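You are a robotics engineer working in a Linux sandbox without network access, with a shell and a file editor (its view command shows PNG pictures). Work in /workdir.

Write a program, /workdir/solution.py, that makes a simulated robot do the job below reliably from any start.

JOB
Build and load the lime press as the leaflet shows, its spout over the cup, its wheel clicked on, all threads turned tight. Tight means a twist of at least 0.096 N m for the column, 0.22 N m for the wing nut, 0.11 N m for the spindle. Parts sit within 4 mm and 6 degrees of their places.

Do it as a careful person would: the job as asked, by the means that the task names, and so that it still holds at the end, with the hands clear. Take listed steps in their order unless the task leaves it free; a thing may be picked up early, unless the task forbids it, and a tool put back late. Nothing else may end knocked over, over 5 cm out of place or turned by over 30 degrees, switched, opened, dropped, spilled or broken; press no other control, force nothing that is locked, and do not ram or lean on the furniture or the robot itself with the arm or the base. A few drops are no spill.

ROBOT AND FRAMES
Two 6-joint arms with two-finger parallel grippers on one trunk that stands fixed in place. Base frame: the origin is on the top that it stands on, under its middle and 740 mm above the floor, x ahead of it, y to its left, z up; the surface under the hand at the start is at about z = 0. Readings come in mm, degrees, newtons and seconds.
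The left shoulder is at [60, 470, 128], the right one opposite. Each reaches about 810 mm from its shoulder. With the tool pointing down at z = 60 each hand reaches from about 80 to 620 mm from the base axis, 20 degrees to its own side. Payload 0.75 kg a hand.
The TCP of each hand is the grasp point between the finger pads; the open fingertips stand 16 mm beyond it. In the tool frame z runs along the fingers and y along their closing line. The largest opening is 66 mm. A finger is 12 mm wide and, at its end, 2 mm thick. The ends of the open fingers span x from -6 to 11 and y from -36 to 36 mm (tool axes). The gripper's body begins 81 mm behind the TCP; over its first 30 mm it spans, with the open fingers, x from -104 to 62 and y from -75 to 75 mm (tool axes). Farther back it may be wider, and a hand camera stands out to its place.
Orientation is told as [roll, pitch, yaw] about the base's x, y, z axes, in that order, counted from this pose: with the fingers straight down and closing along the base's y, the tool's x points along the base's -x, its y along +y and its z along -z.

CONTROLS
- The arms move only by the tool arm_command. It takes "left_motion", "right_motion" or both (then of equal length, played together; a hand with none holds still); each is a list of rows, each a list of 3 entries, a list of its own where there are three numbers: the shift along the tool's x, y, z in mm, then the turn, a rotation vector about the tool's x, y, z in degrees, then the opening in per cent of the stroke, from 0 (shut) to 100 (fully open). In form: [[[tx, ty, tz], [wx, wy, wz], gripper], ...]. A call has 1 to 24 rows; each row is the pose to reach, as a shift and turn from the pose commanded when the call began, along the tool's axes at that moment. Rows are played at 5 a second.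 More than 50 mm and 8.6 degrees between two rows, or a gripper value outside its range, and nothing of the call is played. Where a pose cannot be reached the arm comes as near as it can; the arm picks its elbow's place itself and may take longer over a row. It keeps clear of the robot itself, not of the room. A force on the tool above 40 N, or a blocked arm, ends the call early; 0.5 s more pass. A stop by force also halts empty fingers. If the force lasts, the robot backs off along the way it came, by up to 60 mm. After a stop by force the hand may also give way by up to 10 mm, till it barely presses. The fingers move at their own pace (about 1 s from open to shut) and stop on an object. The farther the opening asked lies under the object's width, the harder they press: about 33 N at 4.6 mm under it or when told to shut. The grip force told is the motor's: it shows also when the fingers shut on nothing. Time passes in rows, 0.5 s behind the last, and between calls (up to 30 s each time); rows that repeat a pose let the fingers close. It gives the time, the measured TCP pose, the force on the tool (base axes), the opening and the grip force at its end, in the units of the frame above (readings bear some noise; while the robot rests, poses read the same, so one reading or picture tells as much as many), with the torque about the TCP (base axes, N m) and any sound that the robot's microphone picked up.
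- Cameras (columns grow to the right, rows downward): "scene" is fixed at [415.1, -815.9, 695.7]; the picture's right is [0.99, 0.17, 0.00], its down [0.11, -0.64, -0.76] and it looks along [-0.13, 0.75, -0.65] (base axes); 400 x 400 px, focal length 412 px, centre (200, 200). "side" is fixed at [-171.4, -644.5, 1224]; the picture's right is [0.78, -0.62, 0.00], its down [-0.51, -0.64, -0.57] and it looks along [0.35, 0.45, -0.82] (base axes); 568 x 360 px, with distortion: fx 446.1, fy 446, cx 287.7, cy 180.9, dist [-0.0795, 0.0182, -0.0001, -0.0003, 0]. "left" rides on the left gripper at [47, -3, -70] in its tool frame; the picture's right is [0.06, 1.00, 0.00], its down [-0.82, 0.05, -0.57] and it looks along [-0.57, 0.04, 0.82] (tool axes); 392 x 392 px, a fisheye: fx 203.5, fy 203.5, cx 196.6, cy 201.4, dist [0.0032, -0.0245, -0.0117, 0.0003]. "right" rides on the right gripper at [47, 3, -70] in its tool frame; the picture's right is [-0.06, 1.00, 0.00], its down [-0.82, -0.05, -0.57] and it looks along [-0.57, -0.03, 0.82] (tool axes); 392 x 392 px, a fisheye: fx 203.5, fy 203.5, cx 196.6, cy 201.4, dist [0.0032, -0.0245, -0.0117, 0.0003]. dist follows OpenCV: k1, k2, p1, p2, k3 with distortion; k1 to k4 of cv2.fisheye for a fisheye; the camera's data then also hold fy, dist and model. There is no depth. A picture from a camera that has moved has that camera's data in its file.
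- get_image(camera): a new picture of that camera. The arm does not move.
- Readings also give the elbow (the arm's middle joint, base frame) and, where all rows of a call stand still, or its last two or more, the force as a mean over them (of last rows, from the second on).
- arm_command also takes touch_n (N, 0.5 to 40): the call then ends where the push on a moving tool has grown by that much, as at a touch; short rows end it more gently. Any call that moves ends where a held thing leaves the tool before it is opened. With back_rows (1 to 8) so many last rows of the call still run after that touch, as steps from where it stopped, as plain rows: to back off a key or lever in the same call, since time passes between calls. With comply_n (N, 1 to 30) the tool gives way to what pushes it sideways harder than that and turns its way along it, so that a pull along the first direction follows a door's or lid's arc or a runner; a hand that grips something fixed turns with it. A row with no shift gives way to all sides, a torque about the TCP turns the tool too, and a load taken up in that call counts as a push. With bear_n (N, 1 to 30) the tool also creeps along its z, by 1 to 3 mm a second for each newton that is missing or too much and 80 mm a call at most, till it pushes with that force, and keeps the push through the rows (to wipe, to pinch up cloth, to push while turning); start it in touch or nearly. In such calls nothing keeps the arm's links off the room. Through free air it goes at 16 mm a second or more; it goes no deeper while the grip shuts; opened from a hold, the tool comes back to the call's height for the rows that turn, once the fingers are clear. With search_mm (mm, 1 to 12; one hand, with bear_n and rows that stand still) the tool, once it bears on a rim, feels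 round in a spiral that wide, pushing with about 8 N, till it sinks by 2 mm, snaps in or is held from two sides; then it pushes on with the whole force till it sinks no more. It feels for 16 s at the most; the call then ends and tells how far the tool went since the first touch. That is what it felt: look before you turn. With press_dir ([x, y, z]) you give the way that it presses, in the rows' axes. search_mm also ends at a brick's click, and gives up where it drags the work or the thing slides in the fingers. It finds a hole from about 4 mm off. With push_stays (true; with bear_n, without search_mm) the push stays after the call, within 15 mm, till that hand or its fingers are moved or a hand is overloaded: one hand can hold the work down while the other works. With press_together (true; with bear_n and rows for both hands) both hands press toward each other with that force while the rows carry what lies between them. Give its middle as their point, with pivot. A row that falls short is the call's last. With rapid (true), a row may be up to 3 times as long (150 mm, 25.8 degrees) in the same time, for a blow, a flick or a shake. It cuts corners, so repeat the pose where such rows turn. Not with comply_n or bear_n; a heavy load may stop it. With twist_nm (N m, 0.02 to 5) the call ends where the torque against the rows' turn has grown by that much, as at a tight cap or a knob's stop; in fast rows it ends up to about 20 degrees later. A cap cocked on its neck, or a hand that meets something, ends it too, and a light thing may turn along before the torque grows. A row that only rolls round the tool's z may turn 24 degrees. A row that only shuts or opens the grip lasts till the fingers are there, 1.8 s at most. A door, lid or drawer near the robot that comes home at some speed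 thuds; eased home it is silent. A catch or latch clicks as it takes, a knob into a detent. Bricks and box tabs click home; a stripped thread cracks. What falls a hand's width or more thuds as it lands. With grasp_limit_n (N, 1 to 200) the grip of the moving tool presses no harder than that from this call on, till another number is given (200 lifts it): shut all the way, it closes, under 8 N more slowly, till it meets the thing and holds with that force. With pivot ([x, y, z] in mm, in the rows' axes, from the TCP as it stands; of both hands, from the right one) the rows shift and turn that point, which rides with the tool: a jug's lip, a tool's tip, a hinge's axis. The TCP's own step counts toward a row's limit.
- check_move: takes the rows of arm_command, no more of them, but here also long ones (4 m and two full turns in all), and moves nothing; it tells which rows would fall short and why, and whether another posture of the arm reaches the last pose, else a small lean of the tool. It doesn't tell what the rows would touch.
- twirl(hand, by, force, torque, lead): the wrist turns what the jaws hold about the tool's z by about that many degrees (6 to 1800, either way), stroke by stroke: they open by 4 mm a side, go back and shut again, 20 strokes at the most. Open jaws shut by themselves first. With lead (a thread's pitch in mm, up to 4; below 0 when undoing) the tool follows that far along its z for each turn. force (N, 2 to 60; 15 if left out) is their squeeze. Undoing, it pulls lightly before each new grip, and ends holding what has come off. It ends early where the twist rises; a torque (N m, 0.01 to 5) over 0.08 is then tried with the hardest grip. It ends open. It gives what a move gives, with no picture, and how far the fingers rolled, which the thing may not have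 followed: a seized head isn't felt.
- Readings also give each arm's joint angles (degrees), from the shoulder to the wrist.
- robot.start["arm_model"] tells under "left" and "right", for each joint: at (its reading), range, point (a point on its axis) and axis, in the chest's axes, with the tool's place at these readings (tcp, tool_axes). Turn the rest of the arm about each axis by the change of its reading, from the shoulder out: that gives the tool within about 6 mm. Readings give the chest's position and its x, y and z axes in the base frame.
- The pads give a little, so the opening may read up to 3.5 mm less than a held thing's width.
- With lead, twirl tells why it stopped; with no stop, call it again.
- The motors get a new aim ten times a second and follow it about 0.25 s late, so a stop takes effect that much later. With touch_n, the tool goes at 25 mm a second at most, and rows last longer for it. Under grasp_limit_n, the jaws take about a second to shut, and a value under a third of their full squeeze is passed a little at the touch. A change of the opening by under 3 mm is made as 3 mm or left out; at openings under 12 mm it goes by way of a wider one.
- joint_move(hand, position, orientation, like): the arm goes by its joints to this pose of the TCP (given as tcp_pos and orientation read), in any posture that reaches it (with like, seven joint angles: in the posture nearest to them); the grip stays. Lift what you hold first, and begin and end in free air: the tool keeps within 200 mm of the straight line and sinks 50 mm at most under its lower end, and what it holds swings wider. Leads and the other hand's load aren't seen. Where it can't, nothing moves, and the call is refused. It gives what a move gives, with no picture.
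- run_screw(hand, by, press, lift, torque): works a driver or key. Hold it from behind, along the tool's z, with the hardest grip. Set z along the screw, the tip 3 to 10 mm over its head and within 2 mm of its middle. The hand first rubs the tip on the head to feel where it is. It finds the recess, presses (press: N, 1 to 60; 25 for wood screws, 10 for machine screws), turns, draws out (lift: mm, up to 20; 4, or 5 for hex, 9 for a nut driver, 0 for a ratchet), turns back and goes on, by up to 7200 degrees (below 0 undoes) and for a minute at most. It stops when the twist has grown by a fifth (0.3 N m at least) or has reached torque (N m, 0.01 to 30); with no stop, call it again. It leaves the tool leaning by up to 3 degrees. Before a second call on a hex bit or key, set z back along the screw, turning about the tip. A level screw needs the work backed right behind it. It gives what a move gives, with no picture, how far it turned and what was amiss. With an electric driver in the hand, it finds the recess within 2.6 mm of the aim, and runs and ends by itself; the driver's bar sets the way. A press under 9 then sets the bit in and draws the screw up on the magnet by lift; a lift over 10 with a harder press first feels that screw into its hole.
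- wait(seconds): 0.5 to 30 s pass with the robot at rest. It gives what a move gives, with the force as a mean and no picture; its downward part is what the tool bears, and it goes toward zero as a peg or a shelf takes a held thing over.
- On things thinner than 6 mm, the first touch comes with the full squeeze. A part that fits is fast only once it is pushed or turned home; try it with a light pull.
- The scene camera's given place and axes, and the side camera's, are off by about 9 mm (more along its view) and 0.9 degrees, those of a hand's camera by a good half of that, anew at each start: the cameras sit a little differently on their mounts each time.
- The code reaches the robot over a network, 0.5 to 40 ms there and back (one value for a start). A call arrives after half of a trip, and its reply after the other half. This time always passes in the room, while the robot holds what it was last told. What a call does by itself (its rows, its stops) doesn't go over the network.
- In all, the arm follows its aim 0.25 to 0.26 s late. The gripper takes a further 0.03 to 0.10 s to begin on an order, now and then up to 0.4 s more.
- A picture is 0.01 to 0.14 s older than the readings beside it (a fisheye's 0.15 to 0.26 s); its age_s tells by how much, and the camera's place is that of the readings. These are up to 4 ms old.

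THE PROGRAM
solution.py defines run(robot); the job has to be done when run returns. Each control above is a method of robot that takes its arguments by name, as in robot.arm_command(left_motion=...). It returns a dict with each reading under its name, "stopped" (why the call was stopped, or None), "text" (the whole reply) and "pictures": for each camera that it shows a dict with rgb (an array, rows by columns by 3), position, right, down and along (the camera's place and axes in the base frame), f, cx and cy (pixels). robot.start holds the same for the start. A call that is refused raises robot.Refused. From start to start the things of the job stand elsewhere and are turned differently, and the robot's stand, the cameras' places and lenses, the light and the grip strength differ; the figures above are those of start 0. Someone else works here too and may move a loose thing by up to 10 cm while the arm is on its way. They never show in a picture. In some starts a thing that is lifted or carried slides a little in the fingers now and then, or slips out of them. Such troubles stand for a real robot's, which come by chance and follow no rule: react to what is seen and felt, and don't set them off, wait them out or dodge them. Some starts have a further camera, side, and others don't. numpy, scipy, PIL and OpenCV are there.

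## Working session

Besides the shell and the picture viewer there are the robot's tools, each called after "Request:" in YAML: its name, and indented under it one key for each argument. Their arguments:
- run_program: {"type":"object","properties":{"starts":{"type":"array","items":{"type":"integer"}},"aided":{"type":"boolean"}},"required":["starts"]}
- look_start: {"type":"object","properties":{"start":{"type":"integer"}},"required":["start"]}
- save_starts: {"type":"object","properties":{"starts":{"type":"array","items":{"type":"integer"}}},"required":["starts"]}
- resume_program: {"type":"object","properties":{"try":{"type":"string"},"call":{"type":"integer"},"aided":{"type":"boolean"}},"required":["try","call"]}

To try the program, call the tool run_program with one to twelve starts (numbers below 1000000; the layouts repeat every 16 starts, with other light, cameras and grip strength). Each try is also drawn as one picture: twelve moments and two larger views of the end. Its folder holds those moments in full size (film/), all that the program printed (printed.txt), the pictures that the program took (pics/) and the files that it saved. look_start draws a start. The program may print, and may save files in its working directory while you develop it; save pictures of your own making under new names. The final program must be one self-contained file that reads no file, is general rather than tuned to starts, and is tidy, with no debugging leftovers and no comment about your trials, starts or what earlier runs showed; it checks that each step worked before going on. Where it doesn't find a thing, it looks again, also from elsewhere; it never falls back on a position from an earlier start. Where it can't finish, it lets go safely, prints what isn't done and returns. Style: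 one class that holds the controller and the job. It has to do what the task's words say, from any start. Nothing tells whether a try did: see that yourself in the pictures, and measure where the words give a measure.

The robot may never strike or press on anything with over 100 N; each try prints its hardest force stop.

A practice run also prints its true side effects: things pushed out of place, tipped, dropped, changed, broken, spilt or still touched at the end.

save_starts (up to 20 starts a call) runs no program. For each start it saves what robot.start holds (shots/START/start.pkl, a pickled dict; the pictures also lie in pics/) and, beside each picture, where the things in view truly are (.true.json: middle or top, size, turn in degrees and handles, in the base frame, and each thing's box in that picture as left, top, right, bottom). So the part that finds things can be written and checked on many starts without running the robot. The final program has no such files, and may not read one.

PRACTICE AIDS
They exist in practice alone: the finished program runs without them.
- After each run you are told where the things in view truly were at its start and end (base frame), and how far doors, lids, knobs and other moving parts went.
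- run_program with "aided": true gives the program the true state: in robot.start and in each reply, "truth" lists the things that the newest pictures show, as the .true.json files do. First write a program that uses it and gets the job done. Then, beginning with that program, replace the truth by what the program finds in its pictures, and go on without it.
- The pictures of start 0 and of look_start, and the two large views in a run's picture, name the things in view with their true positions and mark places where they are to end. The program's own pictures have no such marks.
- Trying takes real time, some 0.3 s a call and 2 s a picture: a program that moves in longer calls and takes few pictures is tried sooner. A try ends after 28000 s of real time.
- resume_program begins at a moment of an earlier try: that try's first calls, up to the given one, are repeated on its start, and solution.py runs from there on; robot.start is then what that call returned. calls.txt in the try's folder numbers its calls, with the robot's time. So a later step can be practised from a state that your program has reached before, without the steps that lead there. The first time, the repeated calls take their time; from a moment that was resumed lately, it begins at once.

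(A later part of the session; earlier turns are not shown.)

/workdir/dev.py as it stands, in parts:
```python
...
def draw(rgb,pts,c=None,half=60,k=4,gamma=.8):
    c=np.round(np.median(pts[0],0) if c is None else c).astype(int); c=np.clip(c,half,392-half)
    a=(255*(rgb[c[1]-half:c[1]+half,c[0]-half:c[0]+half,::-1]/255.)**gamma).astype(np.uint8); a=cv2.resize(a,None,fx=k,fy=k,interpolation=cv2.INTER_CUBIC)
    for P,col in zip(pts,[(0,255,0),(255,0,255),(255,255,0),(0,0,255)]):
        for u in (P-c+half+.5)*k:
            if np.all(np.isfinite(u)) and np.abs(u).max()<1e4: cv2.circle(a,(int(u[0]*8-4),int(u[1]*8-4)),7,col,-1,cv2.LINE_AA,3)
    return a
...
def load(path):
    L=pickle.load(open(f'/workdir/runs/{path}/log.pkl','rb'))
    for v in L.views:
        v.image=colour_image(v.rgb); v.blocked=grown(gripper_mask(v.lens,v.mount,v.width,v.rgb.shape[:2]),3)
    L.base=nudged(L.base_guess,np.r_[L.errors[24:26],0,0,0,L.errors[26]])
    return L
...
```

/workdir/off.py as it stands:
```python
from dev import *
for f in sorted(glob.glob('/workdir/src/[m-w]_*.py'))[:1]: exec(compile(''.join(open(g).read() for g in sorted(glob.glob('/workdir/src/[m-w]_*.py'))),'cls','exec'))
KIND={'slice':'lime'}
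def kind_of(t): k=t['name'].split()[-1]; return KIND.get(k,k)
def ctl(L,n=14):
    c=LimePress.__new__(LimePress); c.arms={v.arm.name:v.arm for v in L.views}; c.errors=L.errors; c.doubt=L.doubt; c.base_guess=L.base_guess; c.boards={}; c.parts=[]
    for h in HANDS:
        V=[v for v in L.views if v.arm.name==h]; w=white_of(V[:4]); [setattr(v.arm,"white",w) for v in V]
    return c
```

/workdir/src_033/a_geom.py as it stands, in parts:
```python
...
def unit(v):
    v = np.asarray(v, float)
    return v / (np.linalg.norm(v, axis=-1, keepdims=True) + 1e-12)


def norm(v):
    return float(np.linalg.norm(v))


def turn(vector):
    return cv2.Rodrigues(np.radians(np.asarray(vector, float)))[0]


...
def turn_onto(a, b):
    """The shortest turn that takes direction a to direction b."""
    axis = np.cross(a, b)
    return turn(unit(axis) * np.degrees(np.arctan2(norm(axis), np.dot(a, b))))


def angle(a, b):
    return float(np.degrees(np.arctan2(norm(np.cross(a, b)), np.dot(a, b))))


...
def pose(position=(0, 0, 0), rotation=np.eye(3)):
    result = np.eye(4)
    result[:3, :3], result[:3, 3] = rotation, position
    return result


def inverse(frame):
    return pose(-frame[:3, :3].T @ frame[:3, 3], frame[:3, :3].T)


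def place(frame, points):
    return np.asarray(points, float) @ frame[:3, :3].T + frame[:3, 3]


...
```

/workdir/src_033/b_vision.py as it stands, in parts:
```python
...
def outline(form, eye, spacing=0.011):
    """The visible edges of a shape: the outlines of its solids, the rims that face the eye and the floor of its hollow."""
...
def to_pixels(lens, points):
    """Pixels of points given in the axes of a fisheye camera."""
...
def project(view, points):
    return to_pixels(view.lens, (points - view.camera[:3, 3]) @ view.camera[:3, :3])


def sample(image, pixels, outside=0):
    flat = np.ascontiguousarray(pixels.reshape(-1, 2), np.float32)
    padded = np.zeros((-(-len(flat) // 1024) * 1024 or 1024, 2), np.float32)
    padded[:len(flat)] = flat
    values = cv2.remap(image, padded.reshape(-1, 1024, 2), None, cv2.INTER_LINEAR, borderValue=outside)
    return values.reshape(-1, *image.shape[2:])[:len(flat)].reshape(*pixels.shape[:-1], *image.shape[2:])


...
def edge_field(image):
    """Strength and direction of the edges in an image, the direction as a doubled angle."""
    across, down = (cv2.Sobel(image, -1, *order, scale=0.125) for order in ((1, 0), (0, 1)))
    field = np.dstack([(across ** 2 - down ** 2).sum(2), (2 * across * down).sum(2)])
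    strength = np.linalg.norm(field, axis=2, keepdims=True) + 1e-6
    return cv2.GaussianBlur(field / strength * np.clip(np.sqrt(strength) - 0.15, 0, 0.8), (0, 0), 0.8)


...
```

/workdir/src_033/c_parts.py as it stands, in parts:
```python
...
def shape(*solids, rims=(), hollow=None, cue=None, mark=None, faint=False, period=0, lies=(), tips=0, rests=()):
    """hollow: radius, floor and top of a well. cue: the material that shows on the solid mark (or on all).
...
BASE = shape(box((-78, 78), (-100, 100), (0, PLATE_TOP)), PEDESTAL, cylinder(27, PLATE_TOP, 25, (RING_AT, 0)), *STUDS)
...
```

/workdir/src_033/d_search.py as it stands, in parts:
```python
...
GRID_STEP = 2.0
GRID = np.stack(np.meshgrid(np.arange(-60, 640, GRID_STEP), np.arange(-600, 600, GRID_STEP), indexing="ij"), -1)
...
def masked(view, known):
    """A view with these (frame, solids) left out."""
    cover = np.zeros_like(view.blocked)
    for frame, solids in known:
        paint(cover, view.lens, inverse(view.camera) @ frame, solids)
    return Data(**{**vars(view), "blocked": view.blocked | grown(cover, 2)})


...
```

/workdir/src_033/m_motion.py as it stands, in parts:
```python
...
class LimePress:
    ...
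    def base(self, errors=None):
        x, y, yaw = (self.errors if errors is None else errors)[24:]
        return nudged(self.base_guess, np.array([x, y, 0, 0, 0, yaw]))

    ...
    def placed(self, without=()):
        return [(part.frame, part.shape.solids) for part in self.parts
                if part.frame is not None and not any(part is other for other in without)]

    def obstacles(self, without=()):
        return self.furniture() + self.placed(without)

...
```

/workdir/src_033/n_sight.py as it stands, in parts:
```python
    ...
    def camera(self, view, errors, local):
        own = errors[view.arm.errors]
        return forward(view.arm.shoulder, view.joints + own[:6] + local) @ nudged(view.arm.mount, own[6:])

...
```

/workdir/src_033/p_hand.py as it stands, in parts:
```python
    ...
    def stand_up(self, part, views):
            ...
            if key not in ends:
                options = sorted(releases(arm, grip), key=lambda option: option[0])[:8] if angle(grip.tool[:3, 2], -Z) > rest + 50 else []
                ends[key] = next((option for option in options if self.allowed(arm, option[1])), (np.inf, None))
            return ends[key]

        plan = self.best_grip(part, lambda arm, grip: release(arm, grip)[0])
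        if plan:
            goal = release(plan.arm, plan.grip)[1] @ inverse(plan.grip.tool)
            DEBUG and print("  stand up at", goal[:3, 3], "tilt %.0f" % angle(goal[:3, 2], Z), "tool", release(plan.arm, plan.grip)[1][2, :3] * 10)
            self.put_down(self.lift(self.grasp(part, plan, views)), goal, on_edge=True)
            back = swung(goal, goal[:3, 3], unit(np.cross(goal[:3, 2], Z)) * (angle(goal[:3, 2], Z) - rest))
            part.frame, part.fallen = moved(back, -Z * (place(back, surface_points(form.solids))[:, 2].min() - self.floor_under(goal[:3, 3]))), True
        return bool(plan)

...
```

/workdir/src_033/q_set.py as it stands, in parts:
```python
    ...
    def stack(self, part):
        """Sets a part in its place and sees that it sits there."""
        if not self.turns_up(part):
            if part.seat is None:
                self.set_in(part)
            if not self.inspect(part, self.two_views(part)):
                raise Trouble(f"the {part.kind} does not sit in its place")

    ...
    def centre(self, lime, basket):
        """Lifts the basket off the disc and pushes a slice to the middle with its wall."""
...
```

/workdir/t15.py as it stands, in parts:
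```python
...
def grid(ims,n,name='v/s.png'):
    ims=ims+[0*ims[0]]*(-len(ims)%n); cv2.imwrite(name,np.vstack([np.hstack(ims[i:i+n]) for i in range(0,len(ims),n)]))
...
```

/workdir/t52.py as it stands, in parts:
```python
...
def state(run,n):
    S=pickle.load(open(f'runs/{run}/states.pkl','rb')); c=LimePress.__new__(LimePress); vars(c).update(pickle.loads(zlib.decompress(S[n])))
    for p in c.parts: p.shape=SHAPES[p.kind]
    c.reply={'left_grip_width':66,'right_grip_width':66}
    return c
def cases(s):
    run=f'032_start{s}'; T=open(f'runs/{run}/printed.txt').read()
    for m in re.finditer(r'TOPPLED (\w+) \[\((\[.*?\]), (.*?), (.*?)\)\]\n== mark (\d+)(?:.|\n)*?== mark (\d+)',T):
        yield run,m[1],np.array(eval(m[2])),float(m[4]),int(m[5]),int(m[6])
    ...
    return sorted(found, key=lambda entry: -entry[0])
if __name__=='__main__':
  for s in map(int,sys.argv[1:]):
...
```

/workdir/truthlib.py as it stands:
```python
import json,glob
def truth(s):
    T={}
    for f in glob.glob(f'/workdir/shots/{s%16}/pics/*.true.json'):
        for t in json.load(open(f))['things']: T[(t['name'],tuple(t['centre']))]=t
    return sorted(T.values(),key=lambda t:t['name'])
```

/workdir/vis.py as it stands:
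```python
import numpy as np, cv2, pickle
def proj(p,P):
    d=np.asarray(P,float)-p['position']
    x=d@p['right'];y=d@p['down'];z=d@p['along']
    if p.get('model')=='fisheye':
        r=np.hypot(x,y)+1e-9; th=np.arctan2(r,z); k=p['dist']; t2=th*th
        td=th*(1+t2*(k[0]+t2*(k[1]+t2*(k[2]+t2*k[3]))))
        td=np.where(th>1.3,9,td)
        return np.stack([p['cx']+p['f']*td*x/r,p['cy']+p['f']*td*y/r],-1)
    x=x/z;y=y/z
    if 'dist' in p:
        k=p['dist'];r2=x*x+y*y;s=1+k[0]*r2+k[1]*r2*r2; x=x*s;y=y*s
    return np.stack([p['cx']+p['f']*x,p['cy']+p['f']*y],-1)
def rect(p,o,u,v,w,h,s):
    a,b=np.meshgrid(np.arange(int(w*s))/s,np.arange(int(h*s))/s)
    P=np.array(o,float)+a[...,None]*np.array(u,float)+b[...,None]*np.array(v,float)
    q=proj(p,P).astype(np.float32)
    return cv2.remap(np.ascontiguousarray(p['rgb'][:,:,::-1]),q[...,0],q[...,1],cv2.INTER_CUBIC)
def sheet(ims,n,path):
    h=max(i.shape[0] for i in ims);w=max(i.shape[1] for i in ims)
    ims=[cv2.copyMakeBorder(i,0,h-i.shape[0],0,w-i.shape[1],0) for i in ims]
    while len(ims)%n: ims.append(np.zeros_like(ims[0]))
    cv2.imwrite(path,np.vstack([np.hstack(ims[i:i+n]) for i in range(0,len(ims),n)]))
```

View /workdir/v/s.png

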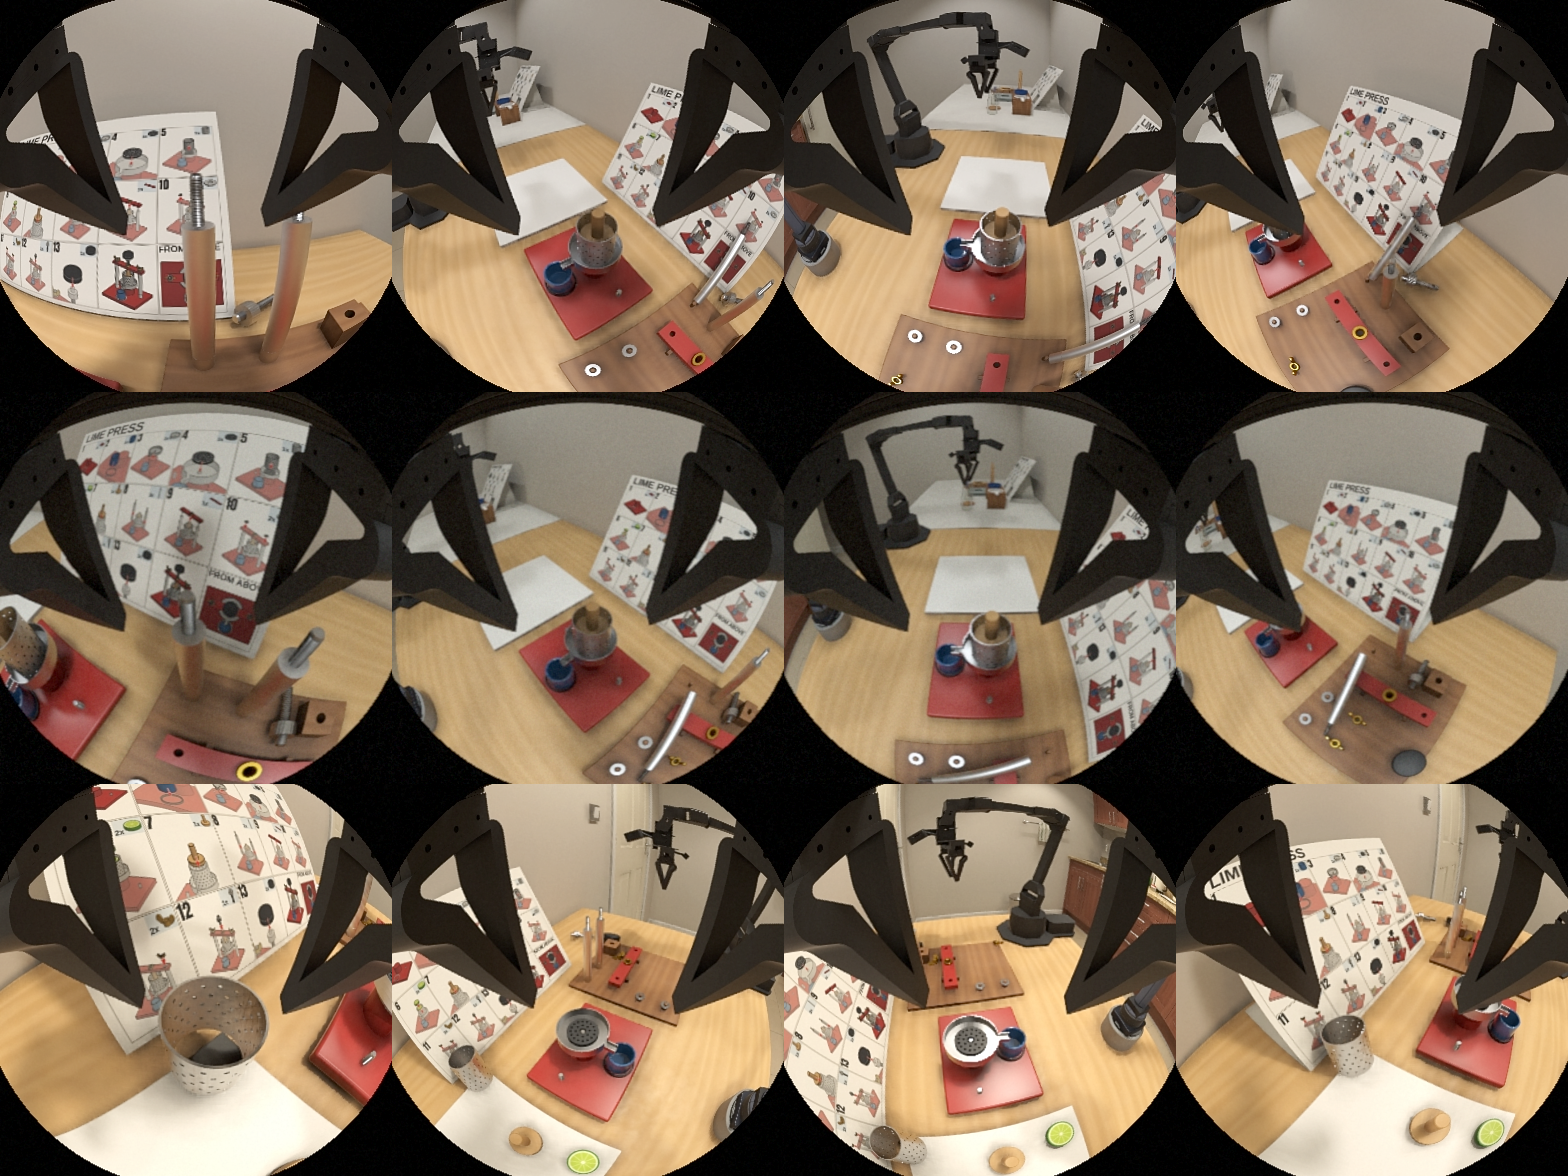

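```bash
cd /workdir; cat > t61.py <<'E'
from dev import *
import re,os
for d in sorted(glob.glob('runs/03[013]_start*')):
    T=open(d+'/printed.txt').read()
    ms=list(re.finditer(r'(?:\[(\d+) \d+s\] (.*)\n)?the (\w+) has slipped',T))
    if not ms: print(d[5:],'-', 'done' if 'ALL DONE' in T else 'fail'); continue
    try: L=pickle.load(open(d+'/log.pkl','rb'))
    except Exception as e: print(d,'nolog'); continue
    for m in ms:
        n=int(m[1] or 0); kind=m[3]
        def tru(v):
            t=v.truth; t=t['things'] if isinstance(t,dict) else t
            return [(x['centre'],x['tilt']) for x in t or [] if kind in x['name']]
        b=[tru(v) for v in L.views if v.n<n and tru(v)][-1:]; a=[tru(v) for v in L.views if v.n>n and tru(v)][:1]
        print(d[5:],kind,n,(m[2] or '')[:40],b,'->',a,'done' if 'ALL DONE' in T else 'fail')
E
python3 t61.py; sed -n '/mark 184/,$p' runs/033_start16/printed.txt | head -24 | cut -c1-200
```

```text
030_start0 - fail
030_start1 nut 880 stops so far: 2, the hardest at 42 N / s [[([451.0, -471.0, 8.0], 90), ([378.0, 40.0, 181.0], 0)]] -> [[([544.0, -433.0, 10.0], 0), ([378.0, 40.0, 181.0], 0)]] done
030_start10 nut 767 stopped in row 3 (right hand): the held  [[([336.0, -315.0, 20.0], 0), ([378.0, -10.0, 188.0], 0)]] -> [[([336.0, -315.0, 20.0], 0), ([378.0, -10.0, 188.0], 0)]] fail
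030_start12 - done
030_start14 nut 1057 stopped in row 3 (right hand): the held  [[([378.0, -6.0, 189.0], 0), ([191.0, -261.0, 8.0], 90)]] -> [[([378.0, -6.0, 189.0], 0), ([158.0, -313.0, 7.0], 121)]] fail
030_start3 - fail
030_start4 - fail
030_start5 - done
031_start0 - fail
031_start10 - done
031_start11 - fail
031_start13 nut 1048 heard: thud / stopped in row 23 (right h [[([336.0, -216.0, 20.0], 0), ([411.0, -436.0, 8.0], 90)]] -> [[([336.0, -216.0, 20.0], 0), ([267.0, -105.0, 8.0], 89)]] done
031_start14 nut 1228 stopped in row 3 (right hand): the held  [[([377.0, -9.0, 205.0], 0), ([378.0, -10.0, 187.0], 0)]] -> [[([157.0, -147.0, 8.0], 90), ([378.0, -10.0, 187.0], 0)]] fail
031_start2 - fail
031_start3 - done
031_start4 nut 1024 stopped in row 5 (right hand): the held  [[([391.0, -495.0, 8.0], 90), ([200.0, -265.0, 8.0], 90)]] -> [[([391.0, -495.0, 8.0], 90), ([190.0, -295.0, 10.0], 0)]] fail
031_start6 nut 1006 stopped in row 3 (right hand): the held  [[([428.0, -404.0, 8.0], 90), ([276.0, -216.0, 20.0], 0)]] -> [[([431.0, -390.0, 8.0], 90), ([276.0, -216.0, 20.0], 0)]] done
031_start7 cup 85 stopped in row 6 (left hand): the held t [[([233.0, 335.0, 18.0], 0)]] -> [[([251.0, 380.0, 22.0], 90)]] fail
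033_start16 basket 200 stopped in row 5 (left hand): the held t [[([445.0, 132.0, 41.0], 0)]] -> [[([458.0, 127.0, 38.0], 18)]] fail
033_start17 plunger 386 stopped in row 4 (left hand): the held t [[([363.0, 165.0, 38.0], 0)]] -> [[([397.0, 133.0, 38.0], 0)]] done
033_start18 - done
033_start20 column 403 stopped in row 5 (right hand): the held  [[([468.0, -100.0, 94.0], 0), ([465.0, -159.0, 94.0], 0)]] -> [[([542.0, -92.0, 69.0], 51), ([465.0, -159.0, 94.0], 0)]] fail
033_start21 - done
033_start23 spindle 1234 stopped in row 1 (right hand): the held  [[([519.0, -376.0, 19.0], 69)]] -> [[([515.0, -378.0, 19.0], 69)]] done
033_start24 nut 779 heard: thud / stopped in row 9 (right ha [[([345.0, -225.0, 20.0], 0), ([286.0, -221.0, 20.0], 0)]] -> [[([329.0, -250.0, 17.0], 121), ([286.0, -221.0, 20.0], 0)]] done
033_start25 basket 183 stopped in row 4 (left hand): the held t [[([424.0, 204.0, 41.0], 0)]] -> [[([429.0, 205.0, 41.0], 0)]] done
033_start27 basket 186 stopped in row 5 (left hand): the held t [[([470.0, 215.0, 41.0], 0)]] -> [[([471.0, 215.0, 41.0], 0)]] done
033_start28 - done
033_start30 column 463 stopped in row 5 (right hand): the held  [[([465.0, -251.0, 94.0], 0), ([469.0, -311.0, 94.0], 0)]] -> [[([350.0, -281.0, 35.0], 105), ([469.0, -311.0, 94.0], 0)]] fail
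033_start31 lime 343 stopped in row 5 (left hand): the held t [[([168.0, 306.0, 6.0], 0), ([378.0, 20.0, 77.0], 0)]] -> [[([171.0, 295.0, 6.0], 0), ([378.0, 20.0, 77.0], 0)]] done
== mark 184 t=244 wall=272 disc
  measure basket [449.4 136.6  38.4] [0.01, -0.01, 1.0] support 0.51 colour 0.39
  plan basket left lean 10 w 58.4 cost 3
  last look 0.58 0.76 [ 0.2  0.  -0.6  0.6  0.1 -0.1] [ 0.8 -1.1 -1.  -0.5 -0.4 -0.1]
  grasp [ 0.1  0.4 -0.5 -0.3 -0.  -0.1] w 58.4 f 19.3 [-3.5, 1.7, -0.5]
  [200 265s] stopped in row 5 (left hand): the held thing left the tool
the basket has slipped out of the fingers.
  measure basket [358.8  42.1  40.5] [-0.01, 1.0, 0.01] support 0.28 colour 0.08
  measure basket [265.1 140.2  33.7] [-0.0, -1.0, -0.01] support 0.36 colour 0.04
  measure basket [358.4  42.   39.1] [0.0, -1.0, -0.01] support 0.29 colour 0.00
  measure basket [302.8 140.9  35.9] [1.0, 0.01, 0.02] support 0.27 colour 0.04
  measure basket [263.4  60.2  48.3] [1.0, -0.0, -0.01] support 0.39 colour 0.01
  measure basket [336.8 140.9  35.3] [1.0, -0.0, -0.02] support 0.30 colour 0.01
  measure basket [366.2  52.7  56.2] [0.03, -0.17, 0.98] support 0.25 colour 0.01
  measure basket [275.7  50.1  41.1] [1.0, 0.01, -0.05] support 0.32 colour 0.00
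  measure basket [358.   57.3  62.7] [-1.0, 0.01, 0.06] support 0.25 colour 0.02
  measure basket [483.5 525.8  28. ] [1.0, -0.0, 0.01] support 0.12 colour 0.00
  measure basket [416.2 436.8  25.2] [-0.47, 0.88, 0.04] support 0.16 colour 0.00
  measure basket [386.7 547.2  26.3] [1.0, 0.01, -0.02] support 0.21 colour 0.01
  measure basket [ 266.1 -101.6   42.1] [-1.0, 0.05, -0.05] support 0.31 colour 0.00
  measure basket [266.9 -99.2  38.4] [-1.0, -0.0, -0.02] support 0.31 colour 0.00
  measure basket [ 302.  -194.2   37.2] [0.02, 1.0, -0.01] support 0.34 colour 0.00
  measure basket [ 355.6 -113.8   50.6] [0.02, -1.0, -0.07] support 0.24 colour 0.00
  measure basket [ 261.3 -204.1   38.8] [0.04, -1.0, 0.02] support 0.28 colour 0.00
```

```bash
cd /workdir
cat > t62.py <<'E'
from off import *
import zlib,re
from t52 import state
def relief(obstacles, grid):
    """The height of the uppermost of these (frame, solids) over each point of a grid."""
    heights = np.zeros(grid.shape[:2], np.float32)
    for frame, solids in obstacles:
        for body in solids:
            corners, normals = place(frame, body.corners)[:, :2], body.faces[:, :3] @ frame[:3, :3].T
            under = ((grid >= corners.min(0)) & (grid <= corners.max(0))).all(2)
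            rise = np.where(np.abs(normals[:, 2]) < 1e-6, 1e-6, normals[:, 2])
            levels = (normals @ frame[:3, 3] - body.faces[:, 3] - grid[under] @ normals[:, :2].T) / rise
            top, bottom = levels[:, rise > 0].min(1), levels[:, rise < 0].max(1)
            heights[under] = np.maximum(heights[under], top * (top > bottom))
    return heights

def dropped(form, heights, places, axes):
    """Lets a round shape down onto a relief; gives the middles and axes of those poses in which it does not tip on."""
    profile = np.vstack([np.linspace(a, b, int(norm(np.subtract(a, b)) / 9) + 2) for body in form.solids for radius in [body.high[0]]
                         for rim in [[(-radius, body.low[2]), (radius, body.low[2]), (radius, body.high[2]), (-radius, body.high[2])]]
                         for a, b in zip(rim, rim[1:])]).astype(np.float32) - np.float32([0, form.height / 2])
    slant, way = np.hypot(*axes[:, :2].T)[:, None], unit(axes[:, :2]).astype(np.float32)
    out, up = profile[:, 1] * slant + profile[:, 0] * axes[:, 2:], profile[:, 1] * axes[:, 2:] - profile[:, 0] * slant
    cells = (places[:, None] + out[..., None] * way[:, None] - GRID[0, 0].astype(np.float32)) / GRID_STEP
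    needed = sample(heights, cells[..., ::-1]) - up
    level = needed.max(1)
    touching = needed > level[:, None] - 4
    rests = (touching & (out > -3)).any(1) & (touching & (out < 3)).any(1)
    return np.c_[places, level][rests], axes[rests]

def outline_scores(form, views, fields, middles, axes, cache):
    total = np.zeros((len(middles), 2), np.float32); count=np.zeros(len(middles))
    for view, field in zip(views, fields):
        rays = unit(view.camera[:3, 3] - middles)
        across = unit(np.cross(axes, rays))
        frames = (np.stack([np.cross(across, axes), across, axes], 1) @ view.camera[:3, :3]).astype(np.float32)
        seen_at = ((middles - view.camera[:3, 3]) @ view.camera[:3, :3]).astype(np.float32)
        bins = np.round(np.degrees(np.arccos((axes * rays).sum(1).clip(-1, 1))) / 10).astype(int)
        for each in np.unique(bins):
            if each not in cache:
                e = outline(form, form.middle + turn(Y * 10 * each) @ Z * 280, spacing=SP)
                cache[each] = (e[:, :2] - form.middle).astype(np.float32)
            edges, chosen = cache[each], bins == each
            at, on = (to_pixels(view.lens, edges[:, k] @ frames[chosen] + seen_at[chosen, None]) for k in (0, 1))
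            along = unit(on - at); met = sample(field, at)
            met = met[..., 0] * (along[..., 1] ** 2 - along[..., 0] ** 2) - 2 * met[..., 1] * along[..., 0] * along[..., 1]
            left = edges[:, 0, 1] > 0
            total[chosen] += np.c_[met[:, left].sum(1), met[:, ~left].sum(1)] / (len(edges) / 2 + 3)
    return (total.min(1) * 0.7 + total.mean(1) * 0.3) / len(views)
SP=0.035
def random_axes(form, chance, count):
    tilts = np.where(chance.random(count) < 0.1, chance.choice([0, *form.lies], count) + 0.5, np.degrees(np.arccos(chance.uniform(-1, 1, count))))
    yaws, tilts = chance.uniform(0, 2 * np.pi, count), np.radians(tilts)
    return np.c_[np.sin(tilts) * np.cos(yaws), np.sin(tilts) * np.sin(yaws), np.cos(tilts)].astype(np.float32)

def fallen_places(form, views, heights, centre, span, N=12, blur=(2.0,1.2,0.6)):
    chance, cache = np.random.default_rng(0), {}
    t=time.time()
    found = [dropped(form, heights, (centre[:2] + chance.uniform(-span, span, (50000, 2))).astype(np.float32), random_axes(form, chance, 50000)) for _ in range(N)]
    middles, axes = (np.vstack(each) for each in zip(*found)); t1=time.time()-t; n=len(middles)
    raw = [edge_field(view.image) * (view.blocked == 0)[..., None] for view in views]
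    for stage,(b, keep, spread) in enumerate(((blur[0], 1500, 3.0), (blur[1], 600, 2.0), (blur[2], 300, 1.2), (blur[2], 300, 0.8),(blur[2],300,0))):
        fields = [cv2.GaussianBlur(f, (0, 0), b) for f in raw]
        scores = np.hstack([outline_scores(form, views, fields, middles[i:i + 40000], axes[i:i + 40000], cache) for i in range(0, len(middles), 40000)])
        order = np.argsort(-scores)[:20*keep]
        cells = np.round(np.c_[middles[order] / 12, axes[order] * form.height / 24]).astype(int)
        order = order[np.sort(np.unique(cells, axis=0, return_index=True)[1])][:keep]
        middles, axes, scores = middles[order], axes[order], scores[order]
        if spread:
            jolt = chance.normal(0, spread, (3, 30, len(order), 3)); jolt[:, 0] = 0
            middles = (middles + jolt[0] + axes * jolt[2, ..., :1] * form.height / 80).reshape(-1, 3); axes = unit(axes + jolt[1] * 2 / form.height).reshape(-1, 3)
    out=[]
    for s,m,a in zip(scores,middles,axes):
        if all(norm(m-o[1])>20 for o in out): out.append((s,m,a))
    return out,'n=%d %.0f+%.0fs'%(n,t1,time.time()-t-t1)
def test(run,mk,kind,idx,centre,true,span=150,which=0,**o):
    L=load(run); c=state(run,mk); ps=[p for p in c.parts if p.kind==kind]; part=min(ps,key=lambda p:norm(p.frame[:2,3]-centre[:2]) if p.frame is not None else 0)
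    H=relief(c.obstacles([part]),GRID); known=c.placed([part])+[(c.base(),BASE.solids[1:])]
    V=[masked(L.views[i],known) for i in idx]
    F,info=fallen_places(part.shape,V,H,np.array(centre,float),span,**o)
    d=[norm(m-true) for _,m,_ in F]; r=next((i for i,x in enumerate(d) if x<20),None)
    print(run,kind,'rank',r,info,[round(float(f[0]),2) for f in F[:5]],'' if r is None else (F[r][1]-true,'tilt %.0f'%angle(F[r][2],Z),'%.2f'%F[r][0]),flush=True)
    ims=[]
    for v in V:
        ims.append(draw(v.rgb,[project(v,place(f,outline(part.shape,place(inverse(f),v.camera[:3,3]),0.02)[:,0])) for _,m,a in F[:4] for R in [turn_onto(Z,a)] for f in [pose(m-R@part.shape.middle,R)]],np.array([196,196]),196,1))
    return np.hstack(ims)
if __name__=='__main__':
    rows=[test('033_start20',384,'column',(82,84,85),(470,-100),(542,-92,69)),
          test('033_start30',448,'column',(84,86,87),(465,-251),(350,-281,35)),
          test('033_start16',184,'basket',(42,44,45),(445,132),(458,127,38))]
    cv2.imwrite('v/s.png',np.vstack(rows))
E
python3 t62.py
```

```text
033_start20 column rank 0 n=59448 1+2s [0.3, 0.27, 0.25, 0.24] (array([ 3.36, -6.12, -2.97]), 'tilt 50', '0.30')
033_start30 column rank 0 n=59622 1+2s [0.28, 0.27, 0.25, 0.25, 0.24] (array([ 0.17, -0.07,  0.44]), 'tilt 105', '0.28')
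033_start16 basket rank 0 n=154573 1+3s [0.35, 0.2, 0.17, 0.16, 0.15] (array([ 6.19,  6.18, -0.58]), 'tilt 162', '0.35')
```

View /workdir/v/s.png

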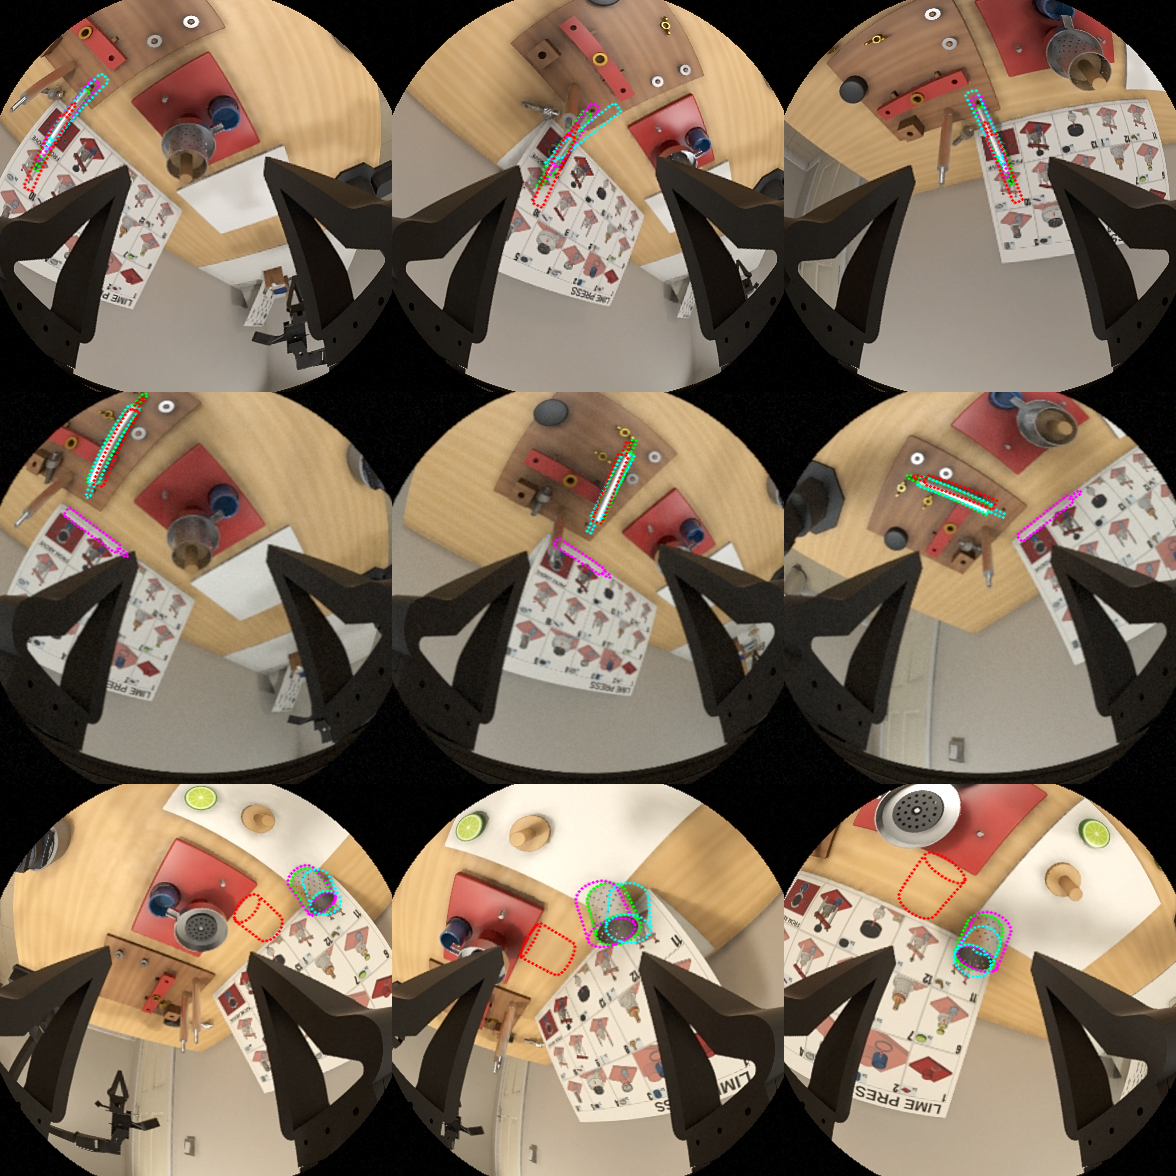

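```bash
cd /workdir; python3 - <<'E'
s=open('t62.py').read()
s=s.replace("""                cache[each] = (e[:, :2] - form.middle).astype(np.float32)
            edges, chosen = cache[each], bins == each""","""                sides = e[np.abs(e[:, 1, 2] - e[:, 0, 2]) > 0.29]
                beyond = np.vstack([sides + Z * 30, sides - Z * 30])
                beyond = beyond[np.linalg.norm(beyond[:, None, 0] - e[:, 0], axis=2).min(1) > 6]
                both = np.vstack([e, beyond]); w = np.r_[np.ones(len(e)), -GH*np.ones(len(beyond))] / (len(e) / 2 + 3)
                cache[each] = (both[:, :2] - form.middle).astype(np.float32), np.c_[w * (both[:, 0, 1] > 0), w * (both[:, 0, 1] <= 0)].astype(np.float32)
            (edges, weights), chosen = cache[each], bins == each""")
s=s.replace("""            left = edges[:, 0, 1] > 0
            total[chosen] += np.c_[met[:, left].sum(1), met[:, ~left].sum(1)] / (len(edges) / 2 + 3)""","""            total[chosen] += np.where(weights.sum(1) < 0, met.clip(0), met) @ weights""")
s=s.replace("SP=0.035","SP=0.035; GH=float(sys.argv[1]) if len(sys.argv)>1 else 1")
s+="""
    from t52 import cases
    for s in (0,1,2,3,4,5,6,7,8,9,10,11):
        for run,kind,pt,tilt,a,b in cases(s):
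            L=load(run); idx=[i for i,v in enumerate(L.views) if a<v.n<b]
            test(run,a,kind,idx[:2],pt[:2]+[30,-20],pt)
"""
open('t62.py','w').write(s)
E
python3 t62.py 1
```

```text
033_start20 column rank 0 n=59448 1+2s [0.26, 0.21, 0.18, 0.17, 0.17] (array([ 3.04, -6.85, -1.17]), 'tilt 55', '0.26')
033_start30 column rank 0 n=59622 1+2s [0.25, 0.23, 0.22, 0.21, 0.21] (array([ 1.21,  0.04, -3.67]), 'tilt 84', '0.25')
033_start16 basket rank 0 n=154573 1+3s [0.32, 0.18, 0.16, 0.15, 0.14] (array([4.41, 5.24, 0.55]), 'tilt 159', '0.32')
032_start0 plunger rank 0 n=168016 1+2s [0.37, 0.2, 0.19, 0.17, 0.16] (array([3.04, 4.71, 1.26]), 'tilt 0', '0.37')
032_start0 basket rank 0 n=198482 1+2s [0.31, 0.2, 0.17, 0.16, 0.14] (array([-1.45,  4.9 ,  2.22]), 'tilt 92', '0.31')
032_start1 cup rank 0 n=410764 1+3s [0.41, 0.21, 0.19] (array([-2.19,  2.65,  0.41]), 'tilt 2', '0.41')
032_start1 plunger rank 1 n=178169 1+2s [0.24, 0.23, 0.22, 0.22, 0.21] (array([-1.31,  4.16,  3.49]), 'tilt 4', '0.23')
032_start2 plunger rank 24 n=181468 1+2s [0.17, 0.16, 0.16, 0.16, 0.16] (array([ -2.05, -10.41,  -3.34]), 'tilt 113', '0.13')
032_start2 basket rank 0 n=198134 1+2s [0.31, 0.15, 0.15, 0.15, 0.13] (array([-1.93, -1.16,  4.66]), 'tilt 53', '0.31')Traceback (most recent call last):
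  File "/workdir/t62.py", line 98, in <module>
    for run,kind,pt,tilt,a,b in cases(s):
                                ~~~~~^^^
  File "/workdir/t52.py", line 9, in cases
    run=f'032_start{s}'; T=open(f'runs/{run}/printed.txt').read()
                           ~~~~^^^^^^^^^^^^^^^^^^^^^^^^^^^
FileNotFoundError: [Errno 2] No such file or directory: 'runs/032_start3/printed.txt'
```

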